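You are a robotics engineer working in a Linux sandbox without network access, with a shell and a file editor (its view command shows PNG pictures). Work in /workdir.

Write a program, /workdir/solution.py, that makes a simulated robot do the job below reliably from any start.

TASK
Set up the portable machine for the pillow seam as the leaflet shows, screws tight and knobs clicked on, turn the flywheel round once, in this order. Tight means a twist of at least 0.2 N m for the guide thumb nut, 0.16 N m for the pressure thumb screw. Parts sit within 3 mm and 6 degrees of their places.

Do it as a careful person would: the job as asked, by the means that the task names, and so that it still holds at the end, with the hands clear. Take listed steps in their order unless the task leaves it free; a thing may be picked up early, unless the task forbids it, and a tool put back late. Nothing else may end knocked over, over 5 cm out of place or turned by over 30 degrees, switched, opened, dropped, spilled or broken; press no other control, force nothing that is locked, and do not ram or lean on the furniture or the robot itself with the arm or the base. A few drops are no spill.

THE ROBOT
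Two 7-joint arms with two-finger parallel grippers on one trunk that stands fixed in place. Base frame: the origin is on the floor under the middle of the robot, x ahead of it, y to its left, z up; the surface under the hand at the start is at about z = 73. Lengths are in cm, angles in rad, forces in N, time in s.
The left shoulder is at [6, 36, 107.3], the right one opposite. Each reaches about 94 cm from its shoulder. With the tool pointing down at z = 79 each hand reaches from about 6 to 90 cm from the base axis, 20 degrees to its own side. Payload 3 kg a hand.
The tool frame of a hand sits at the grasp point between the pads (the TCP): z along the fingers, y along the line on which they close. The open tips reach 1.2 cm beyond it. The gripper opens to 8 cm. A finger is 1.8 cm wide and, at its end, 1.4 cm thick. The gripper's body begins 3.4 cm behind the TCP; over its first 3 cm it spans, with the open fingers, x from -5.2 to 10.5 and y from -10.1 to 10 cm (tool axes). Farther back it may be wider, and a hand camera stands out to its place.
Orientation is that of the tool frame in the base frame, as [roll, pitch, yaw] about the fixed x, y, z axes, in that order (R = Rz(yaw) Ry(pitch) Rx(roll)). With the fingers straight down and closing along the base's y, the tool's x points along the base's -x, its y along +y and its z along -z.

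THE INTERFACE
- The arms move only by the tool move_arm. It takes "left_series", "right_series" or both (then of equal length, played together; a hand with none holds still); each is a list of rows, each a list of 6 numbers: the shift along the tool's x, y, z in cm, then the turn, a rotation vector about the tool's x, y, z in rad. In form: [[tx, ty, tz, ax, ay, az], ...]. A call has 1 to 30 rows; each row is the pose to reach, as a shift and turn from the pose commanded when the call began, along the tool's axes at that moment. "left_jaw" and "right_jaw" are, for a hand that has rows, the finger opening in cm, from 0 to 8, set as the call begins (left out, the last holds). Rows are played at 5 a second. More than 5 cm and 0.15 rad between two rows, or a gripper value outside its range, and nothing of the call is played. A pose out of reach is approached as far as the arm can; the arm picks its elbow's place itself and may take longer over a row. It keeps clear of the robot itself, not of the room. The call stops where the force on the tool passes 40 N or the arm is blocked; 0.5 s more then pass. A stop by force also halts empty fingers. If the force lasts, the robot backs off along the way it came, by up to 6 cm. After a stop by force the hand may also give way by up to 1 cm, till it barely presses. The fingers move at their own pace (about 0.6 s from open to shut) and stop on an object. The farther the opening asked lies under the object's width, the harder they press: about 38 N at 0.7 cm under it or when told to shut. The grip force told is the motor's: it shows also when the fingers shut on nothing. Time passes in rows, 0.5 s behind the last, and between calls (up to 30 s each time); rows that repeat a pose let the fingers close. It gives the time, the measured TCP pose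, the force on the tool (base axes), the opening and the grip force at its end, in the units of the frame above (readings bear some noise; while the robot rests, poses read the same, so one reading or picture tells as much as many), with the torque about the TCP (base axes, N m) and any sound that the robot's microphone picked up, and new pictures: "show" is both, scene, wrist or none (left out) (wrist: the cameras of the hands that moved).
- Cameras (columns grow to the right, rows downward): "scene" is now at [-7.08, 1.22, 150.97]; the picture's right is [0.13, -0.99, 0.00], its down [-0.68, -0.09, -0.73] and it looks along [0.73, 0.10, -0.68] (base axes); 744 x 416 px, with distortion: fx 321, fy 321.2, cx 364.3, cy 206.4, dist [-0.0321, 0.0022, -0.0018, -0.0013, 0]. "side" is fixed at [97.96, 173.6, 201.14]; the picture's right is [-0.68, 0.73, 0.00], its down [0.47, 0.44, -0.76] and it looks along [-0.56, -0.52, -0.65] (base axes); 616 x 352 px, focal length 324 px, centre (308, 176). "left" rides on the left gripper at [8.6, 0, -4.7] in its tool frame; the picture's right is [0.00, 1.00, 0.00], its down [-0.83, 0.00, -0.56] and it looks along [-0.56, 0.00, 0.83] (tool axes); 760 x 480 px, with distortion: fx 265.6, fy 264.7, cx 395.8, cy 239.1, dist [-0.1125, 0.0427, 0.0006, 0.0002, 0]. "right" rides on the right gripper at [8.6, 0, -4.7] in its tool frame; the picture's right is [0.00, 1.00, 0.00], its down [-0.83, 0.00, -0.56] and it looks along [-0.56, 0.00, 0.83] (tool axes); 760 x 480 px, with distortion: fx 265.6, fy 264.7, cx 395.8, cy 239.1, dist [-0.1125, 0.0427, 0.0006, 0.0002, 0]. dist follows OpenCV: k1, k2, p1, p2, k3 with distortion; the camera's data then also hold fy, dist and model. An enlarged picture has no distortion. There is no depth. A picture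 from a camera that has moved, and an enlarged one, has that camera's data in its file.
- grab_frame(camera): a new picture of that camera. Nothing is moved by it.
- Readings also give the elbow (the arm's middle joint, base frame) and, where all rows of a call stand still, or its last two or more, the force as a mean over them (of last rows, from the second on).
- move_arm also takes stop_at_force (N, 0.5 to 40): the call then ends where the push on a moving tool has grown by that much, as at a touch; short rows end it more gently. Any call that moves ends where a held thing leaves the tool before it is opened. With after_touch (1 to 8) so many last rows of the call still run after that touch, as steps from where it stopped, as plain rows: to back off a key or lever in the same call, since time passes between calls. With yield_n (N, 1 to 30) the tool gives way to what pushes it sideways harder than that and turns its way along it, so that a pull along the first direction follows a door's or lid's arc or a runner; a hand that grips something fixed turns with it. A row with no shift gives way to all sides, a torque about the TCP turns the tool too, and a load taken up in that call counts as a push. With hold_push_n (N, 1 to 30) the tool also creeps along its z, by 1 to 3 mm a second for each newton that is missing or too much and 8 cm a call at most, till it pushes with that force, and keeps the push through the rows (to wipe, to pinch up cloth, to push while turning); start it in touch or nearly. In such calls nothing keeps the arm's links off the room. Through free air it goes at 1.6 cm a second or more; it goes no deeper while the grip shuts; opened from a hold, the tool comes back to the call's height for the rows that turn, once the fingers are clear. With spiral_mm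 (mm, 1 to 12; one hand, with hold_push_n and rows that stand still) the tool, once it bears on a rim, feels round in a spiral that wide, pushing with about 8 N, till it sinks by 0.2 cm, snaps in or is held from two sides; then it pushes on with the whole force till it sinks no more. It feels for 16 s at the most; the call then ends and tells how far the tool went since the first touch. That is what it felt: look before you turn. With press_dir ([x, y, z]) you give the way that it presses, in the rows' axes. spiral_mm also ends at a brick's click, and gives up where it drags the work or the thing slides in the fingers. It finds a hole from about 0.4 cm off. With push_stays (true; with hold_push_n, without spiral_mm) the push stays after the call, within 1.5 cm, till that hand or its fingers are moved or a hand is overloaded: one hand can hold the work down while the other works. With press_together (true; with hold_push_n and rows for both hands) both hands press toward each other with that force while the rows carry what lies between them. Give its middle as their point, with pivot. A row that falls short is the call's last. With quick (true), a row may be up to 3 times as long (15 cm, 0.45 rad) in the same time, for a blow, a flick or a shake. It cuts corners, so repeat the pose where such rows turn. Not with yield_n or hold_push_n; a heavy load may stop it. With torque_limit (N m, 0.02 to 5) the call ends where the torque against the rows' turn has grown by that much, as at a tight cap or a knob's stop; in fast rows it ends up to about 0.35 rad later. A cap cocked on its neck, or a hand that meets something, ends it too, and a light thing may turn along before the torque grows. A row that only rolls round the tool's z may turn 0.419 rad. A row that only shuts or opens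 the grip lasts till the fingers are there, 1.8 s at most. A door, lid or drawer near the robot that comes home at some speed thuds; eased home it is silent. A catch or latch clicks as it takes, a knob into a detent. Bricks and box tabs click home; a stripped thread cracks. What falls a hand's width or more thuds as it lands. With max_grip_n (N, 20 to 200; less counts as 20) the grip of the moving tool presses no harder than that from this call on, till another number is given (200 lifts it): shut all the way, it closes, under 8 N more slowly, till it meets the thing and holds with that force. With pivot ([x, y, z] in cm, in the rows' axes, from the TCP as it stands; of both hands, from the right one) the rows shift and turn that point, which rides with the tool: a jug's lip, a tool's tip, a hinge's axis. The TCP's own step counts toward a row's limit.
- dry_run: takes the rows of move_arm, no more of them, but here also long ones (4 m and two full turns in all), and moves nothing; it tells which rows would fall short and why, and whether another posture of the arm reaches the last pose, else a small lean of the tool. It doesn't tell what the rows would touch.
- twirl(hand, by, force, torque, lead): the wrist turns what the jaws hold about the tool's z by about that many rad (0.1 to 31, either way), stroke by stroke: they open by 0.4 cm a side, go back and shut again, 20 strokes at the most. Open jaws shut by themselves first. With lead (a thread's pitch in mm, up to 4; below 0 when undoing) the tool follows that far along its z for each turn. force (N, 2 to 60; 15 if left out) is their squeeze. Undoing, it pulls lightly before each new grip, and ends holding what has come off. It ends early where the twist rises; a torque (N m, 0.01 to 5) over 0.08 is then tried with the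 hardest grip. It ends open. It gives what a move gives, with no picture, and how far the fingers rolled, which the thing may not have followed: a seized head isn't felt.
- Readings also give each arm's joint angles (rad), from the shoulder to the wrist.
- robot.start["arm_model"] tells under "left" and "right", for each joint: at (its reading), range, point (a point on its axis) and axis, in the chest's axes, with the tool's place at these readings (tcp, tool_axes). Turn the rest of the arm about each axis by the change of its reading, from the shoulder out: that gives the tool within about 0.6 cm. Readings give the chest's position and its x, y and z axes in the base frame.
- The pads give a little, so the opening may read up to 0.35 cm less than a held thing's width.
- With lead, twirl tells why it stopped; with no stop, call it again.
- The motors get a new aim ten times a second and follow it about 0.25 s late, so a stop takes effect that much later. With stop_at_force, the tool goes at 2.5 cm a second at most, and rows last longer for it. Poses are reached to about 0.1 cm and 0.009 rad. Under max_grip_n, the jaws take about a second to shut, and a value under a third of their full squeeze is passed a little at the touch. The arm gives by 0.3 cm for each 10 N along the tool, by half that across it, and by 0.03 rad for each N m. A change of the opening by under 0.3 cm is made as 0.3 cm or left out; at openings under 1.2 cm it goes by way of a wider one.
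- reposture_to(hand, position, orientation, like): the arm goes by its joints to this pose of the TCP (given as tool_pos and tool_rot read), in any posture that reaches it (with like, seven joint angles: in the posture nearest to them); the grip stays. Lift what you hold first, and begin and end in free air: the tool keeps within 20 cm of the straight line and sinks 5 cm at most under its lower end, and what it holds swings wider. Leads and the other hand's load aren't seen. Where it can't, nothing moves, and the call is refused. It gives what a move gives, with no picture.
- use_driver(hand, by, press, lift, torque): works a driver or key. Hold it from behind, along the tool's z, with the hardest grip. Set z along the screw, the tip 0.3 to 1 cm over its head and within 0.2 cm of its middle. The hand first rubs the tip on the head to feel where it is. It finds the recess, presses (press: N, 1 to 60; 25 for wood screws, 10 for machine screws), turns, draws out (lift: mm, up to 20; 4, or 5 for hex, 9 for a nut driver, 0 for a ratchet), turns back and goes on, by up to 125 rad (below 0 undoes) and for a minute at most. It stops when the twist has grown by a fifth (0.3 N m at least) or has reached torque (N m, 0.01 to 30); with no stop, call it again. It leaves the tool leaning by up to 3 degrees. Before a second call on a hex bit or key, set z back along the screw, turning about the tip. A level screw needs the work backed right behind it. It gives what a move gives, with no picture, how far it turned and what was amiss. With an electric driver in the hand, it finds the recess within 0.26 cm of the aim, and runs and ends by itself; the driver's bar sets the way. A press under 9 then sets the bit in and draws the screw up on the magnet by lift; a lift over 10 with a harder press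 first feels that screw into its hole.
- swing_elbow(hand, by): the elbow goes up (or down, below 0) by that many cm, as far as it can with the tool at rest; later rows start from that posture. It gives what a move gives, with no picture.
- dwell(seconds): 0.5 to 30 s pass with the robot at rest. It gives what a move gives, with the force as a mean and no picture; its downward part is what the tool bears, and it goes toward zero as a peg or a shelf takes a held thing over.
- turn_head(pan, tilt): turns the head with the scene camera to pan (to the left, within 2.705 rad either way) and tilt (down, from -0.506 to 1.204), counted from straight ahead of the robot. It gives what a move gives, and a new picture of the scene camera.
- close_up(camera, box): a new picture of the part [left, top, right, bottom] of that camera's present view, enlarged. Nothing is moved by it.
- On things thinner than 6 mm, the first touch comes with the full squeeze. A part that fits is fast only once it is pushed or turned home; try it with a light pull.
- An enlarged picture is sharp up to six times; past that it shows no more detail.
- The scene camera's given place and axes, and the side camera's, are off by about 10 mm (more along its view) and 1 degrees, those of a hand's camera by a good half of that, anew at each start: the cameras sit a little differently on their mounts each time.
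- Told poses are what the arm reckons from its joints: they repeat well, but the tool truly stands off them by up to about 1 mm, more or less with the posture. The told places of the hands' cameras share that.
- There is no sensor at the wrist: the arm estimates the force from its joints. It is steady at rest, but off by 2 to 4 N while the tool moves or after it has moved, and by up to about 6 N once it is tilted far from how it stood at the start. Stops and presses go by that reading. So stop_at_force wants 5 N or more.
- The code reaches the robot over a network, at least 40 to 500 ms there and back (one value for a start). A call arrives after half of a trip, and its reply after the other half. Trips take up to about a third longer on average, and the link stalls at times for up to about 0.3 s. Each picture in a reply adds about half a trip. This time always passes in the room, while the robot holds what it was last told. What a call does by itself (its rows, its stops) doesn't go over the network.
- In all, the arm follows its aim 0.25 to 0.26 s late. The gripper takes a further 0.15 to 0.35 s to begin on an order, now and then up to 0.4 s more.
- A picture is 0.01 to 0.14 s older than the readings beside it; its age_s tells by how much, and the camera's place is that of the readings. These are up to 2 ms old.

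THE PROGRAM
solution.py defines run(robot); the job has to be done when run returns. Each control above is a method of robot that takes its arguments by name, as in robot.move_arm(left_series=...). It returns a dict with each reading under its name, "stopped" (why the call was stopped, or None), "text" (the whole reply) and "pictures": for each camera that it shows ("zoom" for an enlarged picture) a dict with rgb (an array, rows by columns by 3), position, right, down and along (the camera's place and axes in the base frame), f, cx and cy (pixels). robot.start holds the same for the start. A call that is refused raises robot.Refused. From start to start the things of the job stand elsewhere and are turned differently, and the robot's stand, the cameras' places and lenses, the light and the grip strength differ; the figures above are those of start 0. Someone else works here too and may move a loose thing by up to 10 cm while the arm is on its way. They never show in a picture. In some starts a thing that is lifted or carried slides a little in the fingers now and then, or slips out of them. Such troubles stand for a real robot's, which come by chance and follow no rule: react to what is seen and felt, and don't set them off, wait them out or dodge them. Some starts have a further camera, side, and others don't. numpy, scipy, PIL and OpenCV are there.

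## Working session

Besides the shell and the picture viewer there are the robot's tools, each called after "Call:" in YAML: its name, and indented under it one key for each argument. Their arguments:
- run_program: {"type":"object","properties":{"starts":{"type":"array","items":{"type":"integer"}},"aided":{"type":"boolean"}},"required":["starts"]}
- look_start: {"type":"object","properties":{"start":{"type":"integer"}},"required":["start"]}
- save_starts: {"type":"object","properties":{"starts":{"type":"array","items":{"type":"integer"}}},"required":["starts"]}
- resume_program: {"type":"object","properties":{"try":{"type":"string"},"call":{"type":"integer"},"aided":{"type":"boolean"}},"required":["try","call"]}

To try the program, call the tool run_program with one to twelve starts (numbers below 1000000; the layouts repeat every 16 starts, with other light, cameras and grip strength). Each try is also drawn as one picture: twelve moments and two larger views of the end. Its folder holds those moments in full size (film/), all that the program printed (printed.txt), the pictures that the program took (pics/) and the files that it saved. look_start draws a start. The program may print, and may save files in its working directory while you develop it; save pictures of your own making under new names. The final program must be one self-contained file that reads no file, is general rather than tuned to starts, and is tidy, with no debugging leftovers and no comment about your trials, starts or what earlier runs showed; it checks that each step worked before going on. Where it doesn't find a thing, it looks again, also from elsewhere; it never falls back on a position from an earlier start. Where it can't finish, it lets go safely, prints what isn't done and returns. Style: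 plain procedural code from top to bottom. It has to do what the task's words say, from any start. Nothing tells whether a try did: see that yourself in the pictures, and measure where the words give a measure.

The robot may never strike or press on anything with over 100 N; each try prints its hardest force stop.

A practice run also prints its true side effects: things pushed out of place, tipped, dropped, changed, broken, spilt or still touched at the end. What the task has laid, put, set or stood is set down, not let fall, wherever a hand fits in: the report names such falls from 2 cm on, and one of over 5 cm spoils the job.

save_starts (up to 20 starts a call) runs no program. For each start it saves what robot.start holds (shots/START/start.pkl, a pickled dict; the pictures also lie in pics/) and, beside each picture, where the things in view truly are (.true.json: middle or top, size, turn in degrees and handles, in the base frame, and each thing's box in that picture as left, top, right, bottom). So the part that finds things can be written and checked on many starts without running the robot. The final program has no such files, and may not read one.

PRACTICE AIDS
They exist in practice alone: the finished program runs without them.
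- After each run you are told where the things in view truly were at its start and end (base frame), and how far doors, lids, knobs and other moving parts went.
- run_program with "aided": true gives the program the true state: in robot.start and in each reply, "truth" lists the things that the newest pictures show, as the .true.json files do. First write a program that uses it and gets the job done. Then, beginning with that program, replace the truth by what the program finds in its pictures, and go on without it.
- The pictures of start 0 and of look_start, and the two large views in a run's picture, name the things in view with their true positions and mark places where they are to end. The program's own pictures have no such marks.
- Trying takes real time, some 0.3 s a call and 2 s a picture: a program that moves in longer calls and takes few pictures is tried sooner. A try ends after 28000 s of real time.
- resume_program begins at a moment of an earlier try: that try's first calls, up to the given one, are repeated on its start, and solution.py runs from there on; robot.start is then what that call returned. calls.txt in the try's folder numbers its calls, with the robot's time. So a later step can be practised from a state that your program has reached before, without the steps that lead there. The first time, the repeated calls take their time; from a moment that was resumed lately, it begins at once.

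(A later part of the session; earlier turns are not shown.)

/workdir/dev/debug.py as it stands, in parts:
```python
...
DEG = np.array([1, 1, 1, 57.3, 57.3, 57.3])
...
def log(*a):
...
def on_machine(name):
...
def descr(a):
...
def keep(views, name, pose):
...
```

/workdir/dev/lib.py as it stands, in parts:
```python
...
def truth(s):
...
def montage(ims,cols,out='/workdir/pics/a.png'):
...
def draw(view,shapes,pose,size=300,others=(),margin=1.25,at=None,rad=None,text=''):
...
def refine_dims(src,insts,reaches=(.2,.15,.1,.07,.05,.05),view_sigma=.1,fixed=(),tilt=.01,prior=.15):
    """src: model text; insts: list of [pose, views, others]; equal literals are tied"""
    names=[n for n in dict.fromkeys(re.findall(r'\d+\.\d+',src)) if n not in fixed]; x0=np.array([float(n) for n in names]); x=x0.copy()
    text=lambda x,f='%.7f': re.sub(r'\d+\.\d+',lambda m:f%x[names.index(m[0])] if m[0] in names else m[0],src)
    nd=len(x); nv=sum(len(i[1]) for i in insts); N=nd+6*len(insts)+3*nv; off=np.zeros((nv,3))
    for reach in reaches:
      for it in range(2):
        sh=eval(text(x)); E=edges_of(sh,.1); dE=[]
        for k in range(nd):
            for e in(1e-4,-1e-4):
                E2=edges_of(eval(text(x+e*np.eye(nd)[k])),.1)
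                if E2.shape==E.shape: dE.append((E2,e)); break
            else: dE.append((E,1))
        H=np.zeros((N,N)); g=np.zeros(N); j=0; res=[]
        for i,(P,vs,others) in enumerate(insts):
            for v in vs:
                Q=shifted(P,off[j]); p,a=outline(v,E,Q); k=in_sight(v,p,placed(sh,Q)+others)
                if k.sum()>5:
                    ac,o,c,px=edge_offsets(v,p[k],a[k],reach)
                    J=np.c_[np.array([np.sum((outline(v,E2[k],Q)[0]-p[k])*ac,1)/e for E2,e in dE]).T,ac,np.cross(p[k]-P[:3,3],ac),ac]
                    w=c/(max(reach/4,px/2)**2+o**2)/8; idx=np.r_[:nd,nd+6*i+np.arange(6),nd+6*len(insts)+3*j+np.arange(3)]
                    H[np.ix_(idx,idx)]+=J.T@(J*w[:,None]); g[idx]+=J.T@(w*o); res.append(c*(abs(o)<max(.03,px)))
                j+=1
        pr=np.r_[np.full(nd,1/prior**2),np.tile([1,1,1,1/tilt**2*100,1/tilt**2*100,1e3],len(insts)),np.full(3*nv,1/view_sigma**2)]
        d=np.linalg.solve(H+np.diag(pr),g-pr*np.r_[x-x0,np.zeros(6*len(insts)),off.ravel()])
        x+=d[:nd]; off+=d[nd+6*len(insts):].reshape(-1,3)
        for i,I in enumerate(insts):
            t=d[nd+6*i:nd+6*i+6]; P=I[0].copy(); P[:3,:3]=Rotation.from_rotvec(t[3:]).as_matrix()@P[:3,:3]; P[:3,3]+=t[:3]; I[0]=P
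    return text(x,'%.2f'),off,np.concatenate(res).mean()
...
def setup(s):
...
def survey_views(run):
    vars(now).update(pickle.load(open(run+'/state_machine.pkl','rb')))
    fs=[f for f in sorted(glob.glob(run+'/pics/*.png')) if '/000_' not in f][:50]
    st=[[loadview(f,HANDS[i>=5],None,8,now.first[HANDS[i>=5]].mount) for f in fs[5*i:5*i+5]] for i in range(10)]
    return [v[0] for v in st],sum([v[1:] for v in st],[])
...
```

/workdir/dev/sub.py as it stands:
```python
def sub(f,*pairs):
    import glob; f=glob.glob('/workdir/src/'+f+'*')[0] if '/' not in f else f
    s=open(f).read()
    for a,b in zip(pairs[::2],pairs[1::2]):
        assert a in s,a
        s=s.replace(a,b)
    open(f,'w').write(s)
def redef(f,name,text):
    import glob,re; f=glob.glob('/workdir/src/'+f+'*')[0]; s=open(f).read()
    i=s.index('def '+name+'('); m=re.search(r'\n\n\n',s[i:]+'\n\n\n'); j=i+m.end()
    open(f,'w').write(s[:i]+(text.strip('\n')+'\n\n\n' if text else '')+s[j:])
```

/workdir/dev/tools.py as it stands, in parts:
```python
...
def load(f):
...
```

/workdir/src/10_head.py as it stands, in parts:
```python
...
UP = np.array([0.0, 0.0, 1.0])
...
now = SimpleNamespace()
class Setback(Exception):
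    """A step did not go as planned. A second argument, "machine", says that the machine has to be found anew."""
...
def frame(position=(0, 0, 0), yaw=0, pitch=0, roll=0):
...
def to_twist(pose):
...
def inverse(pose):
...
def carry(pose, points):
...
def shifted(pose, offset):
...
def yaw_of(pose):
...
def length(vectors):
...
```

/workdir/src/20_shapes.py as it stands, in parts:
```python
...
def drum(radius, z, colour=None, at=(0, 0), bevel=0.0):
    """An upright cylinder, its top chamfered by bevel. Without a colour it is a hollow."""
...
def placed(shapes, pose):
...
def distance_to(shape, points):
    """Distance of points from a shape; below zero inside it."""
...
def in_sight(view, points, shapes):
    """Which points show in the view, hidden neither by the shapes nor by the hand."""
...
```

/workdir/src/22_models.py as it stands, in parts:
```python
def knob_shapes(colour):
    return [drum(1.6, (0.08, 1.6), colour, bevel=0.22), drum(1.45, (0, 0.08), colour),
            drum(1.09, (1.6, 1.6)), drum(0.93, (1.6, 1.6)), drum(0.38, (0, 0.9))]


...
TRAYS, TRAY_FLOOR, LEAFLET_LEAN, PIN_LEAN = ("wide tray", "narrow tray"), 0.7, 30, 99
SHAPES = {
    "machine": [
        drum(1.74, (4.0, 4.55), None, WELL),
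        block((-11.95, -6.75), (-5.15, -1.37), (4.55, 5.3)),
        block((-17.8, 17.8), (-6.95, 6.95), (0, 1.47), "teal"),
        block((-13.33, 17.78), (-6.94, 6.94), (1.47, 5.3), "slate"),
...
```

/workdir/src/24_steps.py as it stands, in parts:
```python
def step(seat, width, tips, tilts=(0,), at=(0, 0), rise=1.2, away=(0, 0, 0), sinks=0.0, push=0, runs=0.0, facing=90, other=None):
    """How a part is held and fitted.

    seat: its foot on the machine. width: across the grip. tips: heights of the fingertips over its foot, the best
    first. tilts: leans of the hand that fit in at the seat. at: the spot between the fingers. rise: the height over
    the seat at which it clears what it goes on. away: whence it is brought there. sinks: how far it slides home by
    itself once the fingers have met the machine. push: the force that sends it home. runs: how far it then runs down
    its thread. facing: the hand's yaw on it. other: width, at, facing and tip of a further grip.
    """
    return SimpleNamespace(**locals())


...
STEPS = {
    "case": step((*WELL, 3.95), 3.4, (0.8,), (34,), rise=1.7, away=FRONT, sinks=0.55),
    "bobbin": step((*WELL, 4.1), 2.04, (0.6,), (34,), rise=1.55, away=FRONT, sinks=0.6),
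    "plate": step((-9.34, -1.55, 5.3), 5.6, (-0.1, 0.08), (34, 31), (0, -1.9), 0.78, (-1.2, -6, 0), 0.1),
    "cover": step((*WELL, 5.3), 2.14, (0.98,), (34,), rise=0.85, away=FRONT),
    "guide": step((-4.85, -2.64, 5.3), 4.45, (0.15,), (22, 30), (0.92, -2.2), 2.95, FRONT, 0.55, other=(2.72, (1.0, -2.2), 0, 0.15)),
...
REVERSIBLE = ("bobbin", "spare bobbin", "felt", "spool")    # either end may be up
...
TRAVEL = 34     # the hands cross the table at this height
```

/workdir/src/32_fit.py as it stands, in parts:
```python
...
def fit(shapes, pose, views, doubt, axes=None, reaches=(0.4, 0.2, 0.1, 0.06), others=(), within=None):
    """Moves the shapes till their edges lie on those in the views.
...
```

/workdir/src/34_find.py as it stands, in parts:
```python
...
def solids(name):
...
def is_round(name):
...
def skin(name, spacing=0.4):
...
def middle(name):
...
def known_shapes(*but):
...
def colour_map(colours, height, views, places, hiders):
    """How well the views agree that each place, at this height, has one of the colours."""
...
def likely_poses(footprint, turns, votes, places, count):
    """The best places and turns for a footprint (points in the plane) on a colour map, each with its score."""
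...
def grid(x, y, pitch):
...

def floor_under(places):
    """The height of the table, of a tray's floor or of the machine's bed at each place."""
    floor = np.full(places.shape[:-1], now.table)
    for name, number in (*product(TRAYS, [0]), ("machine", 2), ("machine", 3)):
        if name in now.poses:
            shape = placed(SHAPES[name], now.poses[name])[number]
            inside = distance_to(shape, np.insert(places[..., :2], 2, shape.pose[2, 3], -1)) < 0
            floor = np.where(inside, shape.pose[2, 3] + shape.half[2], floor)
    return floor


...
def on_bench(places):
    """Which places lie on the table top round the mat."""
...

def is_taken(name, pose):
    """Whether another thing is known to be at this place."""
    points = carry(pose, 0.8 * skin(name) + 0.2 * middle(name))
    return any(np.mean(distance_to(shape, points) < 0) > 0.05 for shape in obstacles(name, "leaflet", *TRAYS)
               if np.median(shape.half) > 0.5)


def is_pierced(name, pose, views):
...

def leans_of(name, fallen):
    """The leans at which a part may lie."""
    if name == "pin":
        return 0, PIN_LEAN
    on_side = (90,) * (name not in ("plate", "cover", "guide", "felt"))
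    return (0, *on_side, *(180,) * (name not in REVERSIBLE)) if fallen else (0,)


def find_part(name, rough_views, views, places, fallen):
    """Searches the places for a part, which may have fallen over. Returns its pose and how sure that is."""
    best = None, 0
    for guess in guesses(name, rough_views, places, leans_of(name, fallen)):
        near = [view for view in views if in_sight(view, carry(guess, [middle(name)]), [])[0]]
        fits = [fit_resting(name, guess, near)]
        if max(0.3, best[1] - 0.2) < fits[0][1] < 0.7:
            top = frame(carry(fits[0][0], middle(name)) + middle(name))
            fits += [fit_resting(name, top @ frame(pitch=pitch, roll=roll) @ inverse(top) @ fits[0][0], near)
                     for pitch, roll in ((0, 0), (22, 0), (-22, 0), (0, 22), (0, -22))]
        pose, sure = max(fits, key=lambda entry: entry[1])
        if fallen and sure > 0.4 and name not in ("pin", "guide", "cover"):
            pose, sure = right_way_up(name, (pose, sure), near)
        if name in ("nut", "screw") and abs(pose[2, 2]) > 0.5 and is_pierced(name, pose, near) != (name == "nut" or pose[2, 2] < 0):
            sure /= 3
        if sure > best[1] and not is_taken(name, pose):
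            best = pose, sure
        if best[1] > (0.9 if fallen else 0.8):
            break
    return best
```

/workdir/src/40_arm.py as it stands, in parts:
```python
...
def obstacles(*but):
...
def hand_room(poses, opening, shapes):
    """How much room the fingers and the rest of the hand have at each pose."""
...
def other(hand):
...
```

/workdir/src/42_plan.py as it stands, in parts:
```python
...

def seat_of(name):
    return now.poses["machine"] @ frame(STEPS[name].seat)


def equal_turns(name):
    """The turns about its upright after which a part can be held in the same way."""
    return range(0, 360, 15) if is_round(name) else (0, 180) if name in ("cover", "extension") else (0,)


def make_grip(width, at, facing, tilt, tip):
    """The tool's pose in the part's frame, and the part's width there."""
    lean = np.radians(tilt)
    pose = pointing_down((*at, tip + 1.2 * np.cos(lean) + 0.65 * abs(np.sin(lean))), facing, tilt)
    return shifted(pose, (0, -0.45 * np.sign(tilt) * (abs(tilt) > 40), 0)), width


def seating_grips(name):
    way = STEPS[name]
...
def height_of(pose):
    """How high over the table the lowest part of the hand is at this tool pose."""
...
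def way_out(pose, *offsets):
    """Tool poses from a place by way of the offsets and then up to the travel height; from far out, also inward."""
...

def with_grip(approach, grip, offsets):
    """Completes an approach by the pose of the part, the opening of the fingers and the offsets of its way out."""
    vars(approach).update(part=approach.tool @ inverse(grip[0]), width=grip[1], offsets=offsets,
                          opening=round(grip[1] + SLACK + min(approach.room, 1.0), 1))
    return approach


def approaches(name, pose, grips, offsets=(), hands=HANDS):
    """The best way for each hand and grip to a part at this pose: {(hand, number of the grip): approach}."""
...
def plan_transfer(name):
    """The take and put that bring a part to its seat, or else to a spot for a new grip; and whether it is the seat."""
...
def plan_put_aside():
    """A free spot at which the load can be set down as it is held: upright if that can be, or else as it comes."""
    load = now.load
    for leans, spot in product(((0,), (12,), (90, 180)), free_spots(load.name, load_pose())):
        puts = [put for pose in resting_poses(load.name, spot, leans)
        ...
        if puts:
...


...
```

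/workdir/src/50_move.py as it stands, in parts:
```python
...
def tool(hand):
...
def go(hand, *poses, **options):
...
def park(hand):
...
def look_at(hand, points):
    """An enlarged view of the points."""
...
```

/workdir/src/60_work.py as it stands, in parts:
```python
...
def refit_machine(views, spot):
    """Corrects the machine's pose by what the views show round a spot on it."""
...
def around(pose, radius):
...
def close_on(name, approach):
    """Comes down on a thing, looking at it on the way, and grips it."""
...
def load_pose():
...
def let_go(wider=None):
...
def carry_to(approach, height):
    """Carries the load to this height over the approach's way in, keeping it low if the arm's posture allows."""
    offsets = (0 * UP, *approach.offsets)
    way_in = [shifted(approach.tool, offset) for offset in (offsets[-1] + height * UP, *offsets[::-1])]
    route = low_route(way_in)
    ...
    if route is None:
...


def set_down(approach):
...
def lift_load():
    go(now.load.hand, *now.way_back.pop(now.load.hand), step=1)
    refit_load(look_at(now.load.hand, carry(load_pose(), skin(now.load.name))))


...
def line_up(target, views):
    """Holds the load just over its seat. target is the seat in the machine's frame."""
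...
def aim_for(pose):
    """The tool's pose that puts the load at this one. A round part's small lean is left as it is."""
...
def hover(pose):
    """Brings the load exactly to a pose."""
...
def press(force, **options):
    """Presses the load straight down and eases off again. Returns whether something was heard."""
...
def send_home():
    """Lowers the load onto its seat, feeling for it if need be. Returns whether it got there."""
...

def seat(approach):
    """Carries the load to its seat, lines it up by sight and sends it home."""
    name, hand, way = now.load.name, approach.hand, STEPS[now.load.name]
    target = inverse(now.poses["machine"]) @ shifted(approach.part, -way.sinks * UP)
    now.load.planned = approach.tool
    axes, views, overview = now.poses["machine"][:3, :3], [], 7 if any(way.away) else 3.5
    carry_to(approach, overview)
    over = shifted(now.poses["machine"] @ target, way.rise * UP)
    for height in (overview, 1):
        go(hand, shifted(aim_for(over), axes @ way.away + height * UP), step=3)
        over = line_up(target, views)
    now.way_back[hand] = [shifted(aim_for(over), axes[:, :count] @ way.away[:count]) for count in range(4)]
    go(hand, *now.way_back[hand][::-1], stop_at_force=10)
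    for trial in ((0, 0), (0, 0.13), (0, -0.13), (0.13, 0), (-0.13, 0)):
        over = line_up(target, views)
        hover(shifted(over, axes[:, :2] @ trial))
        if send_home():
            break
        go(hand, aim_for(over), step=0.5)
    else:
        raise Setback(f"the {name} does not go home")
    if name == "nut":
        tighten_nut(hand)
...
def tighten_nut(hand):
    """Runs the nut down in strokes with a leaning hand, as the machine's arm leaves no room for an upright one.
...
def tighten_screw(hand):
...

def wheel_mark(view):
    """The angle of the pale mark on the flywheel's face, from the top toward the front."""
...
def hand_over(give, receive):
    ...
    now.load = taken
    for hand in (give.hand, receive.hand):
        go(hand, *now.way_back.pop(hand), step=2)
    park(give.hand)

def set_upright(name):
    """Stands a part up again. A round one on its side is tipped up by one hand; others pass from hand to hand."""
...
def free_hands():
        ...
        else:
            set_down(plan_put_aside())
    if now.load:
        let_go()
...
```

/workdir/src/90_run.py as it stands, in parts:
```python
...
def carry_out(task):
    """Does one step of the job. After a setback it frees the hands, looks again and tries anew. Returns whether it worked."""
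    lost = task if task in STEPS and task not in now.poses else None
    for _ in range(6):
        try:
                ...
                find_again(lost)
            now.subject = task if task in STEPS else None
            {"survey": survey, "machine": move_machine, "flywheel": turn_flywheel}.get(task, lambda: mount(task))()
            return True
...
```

View /workdir/pics/a.png

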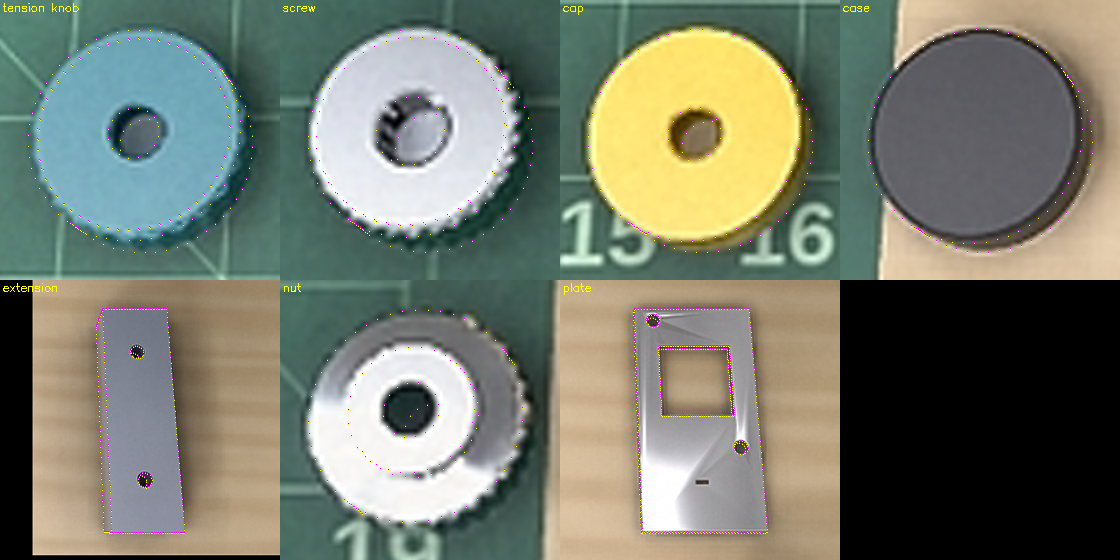

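```bash
cd /workdir && cat > /tmp/e5.py <<'EOF'
exec(open('dev/sub.py').read())
sub('22','drum(1.6, (0.08, 1.6), colour, bevel=0.22), drum(1.45, (0, 0.08), colour)','drum(1.6, (0.12, 1.6), colour, bevel=0.22), drum(1.51, (0, 0.12), colour)')
redef('34','floor_under','''
def floor_under(places, on_top=False):
    """The height of the table, of a tray's floor or of the machine's bed at each place; with on_top, also of its arm."""
    floor = np.full(places.shape[:-1], now.table)
    for name, number in (*product(TRAYS, [0]), *product(["machine"], range(2, 4 + on_top))):
        if name in now.poses:
            shape = placed(SHAPES[name], now.poses[name])[number]
            inside = distance_to(shape, np.insert(places[..., :2], 2, shape.pose[2, 3], -1)) < 0
            floor = np.where(inside, shape.pose[2, 3] + shape.half[2], floor)
    return floor
''')
redef('34','leans_of','')
redef('34','guesses','''
def leans_of(name, fallen):
    """The leans at which a part may lie."""
    if name == "pin":
        return 0, PIN_LEAN
    on_side = (90,) * (name not in ("plate", "cover", "guide", "felt"))
    return (0, *on_side, *(180,) * (name not in REVERSIBLE)) if fallen else (0,)


def guesses(name, views, places, fallen):
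    """Poses in which the part may lie, the likeliest first, going by colour."""
    found, maps = [], {}
    hiders = [shape for shape in known_shapes(name) if np.median(shape.half) > 2 and shape.half[2] > 1]
    for lean, on_top in product(leans_of(name, fallen), {False, fallen}):
        lying = frame(pitch=lean) @ frame(-middle(name))
        body = carry(lying, skin(name, 0.2))
        height = 4.2 if np.ptp(body[:, 2]) > 3.5 and name != "pin" else 1.6
        if (height, on_top) not in maps:
            raised = np.maximum(floor_under(places, on_top) - now.table - TRAY_FLOOR, 0)
            votes = colour_map({shape.colour for shape in solids(name)}, height + raised, views, places, hiders)
            maps[height, on_top] = votes * (raised > 10 if on_top else on_bench(places))
        turns = [0] if is_round(name) and lean % 180 == 0 else range(0, 360, 8)
        for score, pose in likely_poses(body[:, :2], turns, maps[height, on_top], places, 6 if len(turns) == 1 or on_top else 12):
            rise = floor_under(pose[:3, 3], on_top) - now.table - body[:, 2].min()
            for prop in (0.8, 0) if name in ("plate", "felt") else (0,):
                found.append((score, shifted(pose @ lying, (rise + prop) * UP)))
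    likely = [pose for _, pose in sorted(found, key=lambda entry: -entry[0]) if not is_taken(name, pose)]
    return likely + [shifted(seat_of(name), height * UP) for height in (0.3, -STEPS[name].runs) if name in now.handled]
''')
sub('34','places, leans_of(name, fallen)):','places, fallen):',
'''    """Whether another thing is known to be at this place."""
''','''    """Whether another thing is known to be at this place."""
    if is_seated(name, pose):
        return False
''','''def is_taken(''','''def seat_of(name):
    return now.poses["machine"] @ frame(STEPS[name].seat)


def equal_turns(name):
    """The turns about its upright after which a part is the same."""
    return range(0, 360, 15) if is_round(name) else (0, 180) if name in ("cover", "extension") else (0,)


def is_seated(name, pose):
    """Whether a part at this pose is on its seat, though it may yet have to be pushed or screwed home."""
    local = inverse(seat_of(name)) @ pose
    turn = min(abs((yaw_of(local) - equal + 180) % 360 - 180) for equal in equal_turns(name))
    return length(local[:2, 3]) < 0.5 and -STEPS[name].runs - 0.5 < local[2, 3] < 0.5 and local[2, 2] > 0.985 and turn < 8


def is_taken(''')
redef('42','seat_of',''); redef('42','equal_turns','')
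sub('42','((0,), (12,), (90, 180))','((0,), (12,), (90, 180), (25, 78, 110, 155))')
redef('50','rise','''
def withdraw(hand):
    """Takes the hand back out the way it came."""
    if hand in now.way_back:
        go(hand, *now.way_back.pop(hand), step=1.2)


def rise(hand):
    withdraw(hand)
    if height_of(tool(hand)) < TRAVEL - 3:
        go(hand, *way_up(hand), step=3)
''')
sub('42','''def with_grip(''','''def way_up(hand):
    """The way from where a hand is to the travel height: straight up, or first out from under the machine's arm."""
    ways = [way_out(tool(hand), part / 4, part / 2, part)[1:]
            for part in [(0, 0, 0.5), (0, -6, 0.5), (0, -12, 0.5)] @ now.poses.get("machine", frame())[:3, :3].T]
    return max(ways, key=lambda way: min(np.min(hand_room(np.array(way[2:]), 4, obstacles())), 0.5))


def with_grip(''')
sub('60','''    go(now.load.hand, *now.way_back.pop(now.load.hand), step=1)
''','''    withdraw(now.load.hand)
''','''    for hand in (give.hand, receive.hand):
        go(hand, *now.way_back.pop(hand), step=2)
''','''    withdraw(give.hand)
    withdraw(receive.hand)
''','''    offsets = (0 * UP, *approach.offsets)
''','''    withdraw(approach.hand)
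    offsets = (0 * UP, *approach.offsets)
''')
redef('60','seat','''
def seat(approach):
    """Carries the load to its seat, lines it up by sight and sends it home."""
    name, hand, way = now.load.name, approach.hand, STEPS[now.load.name]
    target = inverse(now.poses["machine"]) @ shifted(approach.part, -way.sinks * UP)
    now.load.planned = approach.tool
    axes, views = now.poses["machine"][:3, :3], []
    carry_to(approach, way.overview)
    over = shifted(now.poses["machine"] @ target, way.rise * UP)
    for height in (way.overview, 1):
        go(hand, shifted(aim_for(over), axes @ way.away + height * UP), step=3)
        over = line_up(target, views)
    now.way_back[hand] = [shifted(aim_for(over), axes[:, :count] @ way.away[:count]) for count in range(4)]
    go(hand, *now.way_back[hand][::-1], stop_at_force=10)
    for trial in ((0, 0), (0, 0.13), (0, -0.13), (0.13, 0), (-0.13, 0)):
        over = line_up(target, views)
        hover(shifted(over, axes[:, :2] @ trial))
        if send_home():
            return
        go(hand, aim_for(over), step=0.5)
    raise Setback(f"the {name} does not go home")
''')
sub('24','''    return SimpleNamespace(**locals())''','''    overview = 7 if any(away) else 3.5      # from this much higher the seat is looked at
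    return SimpleNamespace(**locals())''')
sub('60','''def wheel_mark(''','''def fasten():
    """Tightens the load on its seat if it has a thread, lets go of it and looks whether it sits well."""
    name, hand, way = now.load.name, now.load.hand, STEPS[now.load.name]
    if name == "nut":
        tighten_nut(hand)
    if name == "screw":
        tighten_screw(hand)
    let_go()
    way_back = now.way_back.pop(hand)
    go(hand, shifted(tool(hand), (way.rise + 0.3) * UP), step=1)
    views = [look_at(hand, carry(seat_of(name), skin(name)))]
    go(hand, *way_back[1:], shifted(way_back[-1], way.overview * UP), step=2)
    views.append(look_at(hand, np.vstack([carry(seat_of(name), skin(name)), around(seat_of(name), 3.2)])))
    refit_machine(views[1:], way.seat)
    home = shifted(seat_of(name), -way.runs * UP)
    pose, sure = fit(SHAPES[name], home, views, (0.12, 0.12, 0.4, 5, 5, 5), None, (0.4, 0.2, 0.1, 0.08), known_shapes(name))
    log("SEATED", name, "%.2f" % sure, to_twist(inverse(home) @ pose) * DEG, "true", on_machine(name)); keep(views, name, pose)  # DEBUG
    if sure < 0.2 or not is_seated(name, pose):
        raise Setback(f"the {name} does not sit in its place")


def wheel_mark(''')
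redef('60','mount','''
def bring_to_seat(name):
    """Does the next thing that a part needs on its way to its seat. Returns whether it is then fast there."""
    way, pose = STEPS[name], now.poses[name]
    if is_seated(name, pose):
        if way.push or way.runs:
            take_at_seat(name)
            fasten()
        return True
    if pose[2, 2] < 0.7 and name != "pin":
        set_upright(name)
        return False
    take, put, direct = plan_transfer(name)
    log("plan", name, descr(take), descr(put), direct)  # DEBUG
    close_on(name, take)
    lift_load()
    if direct:
        seat(put)
        fasten()
    else:
        set_down(put)
    return direct


def mount(name):
    if not any(bring_to_seat(name) for _ in range(5)):
        raise Setback(f"no grip on the {name} suits its place")
    now.poses[name] = shifted(seat_of(name), -STEPS[name].runs * UP)
    now.fitted.append(name)
''')
sub('60','''def bring_to_seat(''','''def take_at_seat(name):
    """Grips a part that is on its seat but not yet fast, and pushes it home if it is a push fit."""
    way = STEPS[name]
    offsets = way.rise * UP, way.rise * UP + now.poses["machine"][:3, :3] @ way.away
    takes = approaches(name, now.poses[name], seating_grips(name), offsets)
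    if not takes:
        raise Setback(f"no hand reaches the {name}")
    close_on(name, max(takes.values(), key=lambda take: take.merit))
    if way.push:
        press(way.push)


def bring_to_seat(''',
'''        else:
            set_down(plan_put_aside())''','''        elif not is_seated(now.load.name, load_pose()):
            park(other(now.load.hand))
            set_down(plan_put_aside())''')
sub('90','range(6)','range(10)','''    lost = task if task in STEPS and task not in now.poses else None
''','''    part = now.subject = task if task in STEPS else None
    lost = None if part in now.poses else part
''','''now.subject = task if task in STEPS else None
            {''','''now.subject = part
            {''')
EOF
python3 /tmp/e5.py; cat dev/t_parts.py dev/t_plan.py; (python3 dev/t_parts.py 029_start97 029_start100 029_start105 028_start2 028_start7 029_start99 > /tmp/parts.txt 2>&1 &) ; timeout 560 python3 dev/t_plan.py 0 2 5 14 15 2>&1 | cut -c1-200; cat /tmp/parts.txt | cut -c1-400
```

```text
exec(open('dev/lib.py').read())
L=pickle.load(open('dev/large.pkl','rb'))
for a in sys.argv[1:]:
    if '_' in a: s=int(a.split('start')[1]); wide,tiles=survey_views('runs/'+a); now.poses={n:p for n,p in now.poses.items() if n not in STEPS}
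    else: s=int(a); wide,tiles,_=setup(s); now.poses=dict(L[s])
    T=truth(s); print('start',s,end=': ')
    for n in SEARCH_ORDER:
        P,q=find_part(n,wide,tiles,grid((25,115),(-70,95),.3),(99,0) if n=='pin' else (0,))
        if P is None: print(n,'NONE',end='; '); continue
        now.poses[n]=P; e=carry(P,middle(n))-T[n]['centre']; tl=np.degrees(np.arccos(min(1,P[2,2])))
        if q<.65 or length(e)>.45 or abs(tl-T[n]['tilt'])>5: print(n,'q%.2f'%q,np.round(e,1),'tilt %.0f/%s'%(tl,T[n]['tilt']),end='; ')
    print(flush=True)
exec(open('dev/lib.py').read())
L=[]; log=lambda *a: L.append(a[2].split()[1])
for s in map(int,sys.argv[1:]):
    world(s); t=time.time(); L.clear()
    try: last,first=choose_machine_place()
    except Setback: print('start',s,'NO PLACE'); continue
    print('start',s,'mat',now.poses['mat'][:2,3],last[:2,3],'%.0f'%yaw_of(last),'%.0fs'%(time.time()-t),' '.join(L),end=' ')
    for n in first:
        try: a,b=plan_fetch(n,last); now.poses[n]=b.part; print('| fetch',n,descr(a),descr(b),end=' ')
        except Setback: print('| FETCH FAIL',n,now.poses[n][:2,3],end=' ')
    if not np.allclose(last,now.poses['machine']):
        r=plan_machine_move(last,40); print('lift %.0f'%(r[1][0,2,3]-73) if r else 'MOVE FAIL',end=' ')
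    now.poses['machine']=last
    for n in STEPS:
        try:
            for k in range(3):
                a,b,seated=plan_transfer(n)
                if min(a.merit,b.merit)<1.5: print('|',n,descr(a),descr(b),end=' ')
                if seated: break
                now.poses[n]=b.part; print('+',end='')
        except Setback as e: print('| FAIL',n,now.poses[n][:2,3],len(seat_approaches(n,seating_grips(n))),len(approaches(n,now.poses[n],carrying_grips(n))),end=' ')
        now.poses[n]=seat_of(n)
    print(flush=True)
start 0 mat [67.5 27.5] [76. 18.] -100 113s -999.0 -15.4 -999.0 -14.8 -999.0 -999.0 -17.1 -999.0 -999.0 -13.7 -409.3 -16.6 lift 3 ++++++
start 2 mat [62.5 12.5] [70.  4.] -90 60s -12.5 -12.3 -11.8 -12.4 -999.0 -13.5 lift 3 ++++
start 5 mat [72.5 17.5] [73.2  8.2] -88 84s -16.7 -999.0 -999.0 -18.3 -999.0 -19.3 -999.0 -17.9 -118.6 -22.1 +++++
start 14 mat [62.5 27.5] [64. 18.] -80 71s -15.3 -999.0 -14.4 -107.4 -14.1 -12.8 -12.9 lift 2 +++
start 15 mat [67.5 22.5] [70. 14.] -90 66s -12.2 -14.4 -8.9 -999.0 -999.0 -15.5 -13.0 lift 3 ++++
start 97: Traceback (most recent call last):
  File "/workdir/dev/t_parts.py", line 8, in <module>
    P,q=find_part(n,wide,tiles,grid((25,115),(-70,95),.3),(99,0) if n=='pin' else (0,))
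        ~~~~~~~~~^^^^^^^^^^^^^^^^^^^^^^^^^^^^^^^^^^^^^^^^^^^^^^^^^^^^^^^^^^^^^^^^^^^^^^
  File "/workdir/src/34_find.py", line 255, in find_part
    for guess in guesses(name, rough_views, places, fallen):
                 ~~~~~~~^^^^^^^^^^^^^^^^^^^^^^^^^^^^^^^^^^^
  File "/workdir/src/34_find.py", line 179, in guesses
    raised = np.maximum(floor_under(places, on_top) - now.table - TRAY_FLOOR, 0)
                        ~~~~~~~~~~~^^^^^^^^^^^^^^^^
  File "/workdir/src/34_find.py", line 117, in floor_under
    for name, number in (*product(TRAYS, [0]), *product(["machine"], range(2, 4 + on_top))):
                                                                              ~~^~~~~~~~
TypeError: unsupported operand type(s) for +: 'int' and 'tuple'
```

```bash
cd /workdir && sed -i "s/(99,0) if n=='pin' else (0,))/False)/" dev/t_parts.py && (python3 dev/t_parts.py 029_start97 029_start100 029_start105 028_start2 028_start7 029_start99 > /tmp/parts.txt 2>&1 &) ; timeout 560 python3 dev/t_parts.py 029_start96 028_start8 6 10 13 2>&1 | cut -c1-300; sleep 45; cat /tmp/parts.txt | cut -c1-400; python3 dev/build.py; python3 -m pyflakes solution.py 2>/dev/null | head
```

```text
start 96: 
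start 8: 
start 6: pin q0.93 [36.4 26.5 -0.7] tilt 93/82; 
start 10: 
start 13: 
start 97: 
start 100: 
start 105: 
start 2: 
start 7: 
start 99: 
```

```bash
cd /workdir && cat > /tmp/t.py <<'EOF'
exec(open('dev/lib.py').read())
L=pickle.load(open('dev/large.pkl','rb')); wide,tiles,_=setup(6); now.poses=dict(L[6]); now.handled=set(); T=truth(6); print(T['pin']['centre'],{k:v[:2,3] for k,v in now.poses.items()})
P,q=find_part('pin',wide,tiles,grid((25,115),(-70,95),.3),False); c=carry(P,middle('pin')); print(c,q)
V=[v for v in tiles if in_sight(v,c[None],[])[0]]
montage([draw(v,SHAPES['pin'],P,280,margin=2) for v in V[:4]],4)
EOF
python3 /tmp/t.py
```

```text
[57.6, -40.0, 74.6] {'machine': array([69.189,  0.441]), 'mat': array([72.447, 12.358]), 'wide tray': array([67.764, 33.394]), 'narrow tray': array([ 67.727, -32.803]), 'basket': array([86.538, 57.093]), 'leaflet': array([ 91.133, -27.89 ])}
[ 94.009 -13.495  73.885] 0.932219801346461
```

View /workdir/pics/a.png

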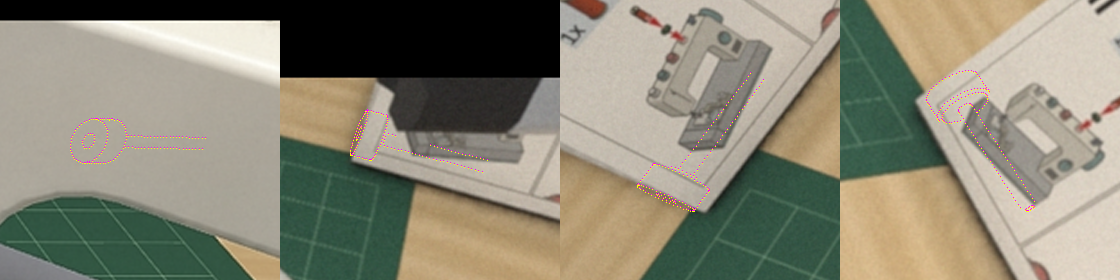

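```bash
cd /workdir && cat > /tmp/e6.py <<'EOF'
exec(open('dev/sub.py').read())
sub('34','''    points = carry(pose, 0.8 * skin(name) + 0.2 * middle(name))
''','''    points = carry(pose, 0.8 * skin(name) + 0.2 * middle(name))
    behind, aside, _ = carry(inverse(now.poses["leaflet"]), points.mean(0))
    if behind > 0.3 and abs(aside) < 27:
        return True
''')
EOF
python3 /tmp/e6.py; sed -i 's/^L=pickle/now.handled=set(); L=pickle/' dev/t_parts.py; python3 dev/t_parts.py 6 029_start105; python3 dev/build.py
```

```text
start 6: pin q0.64 [-0.1 -0.2 -0.6] tilt 99/82; 
start 105: 
```

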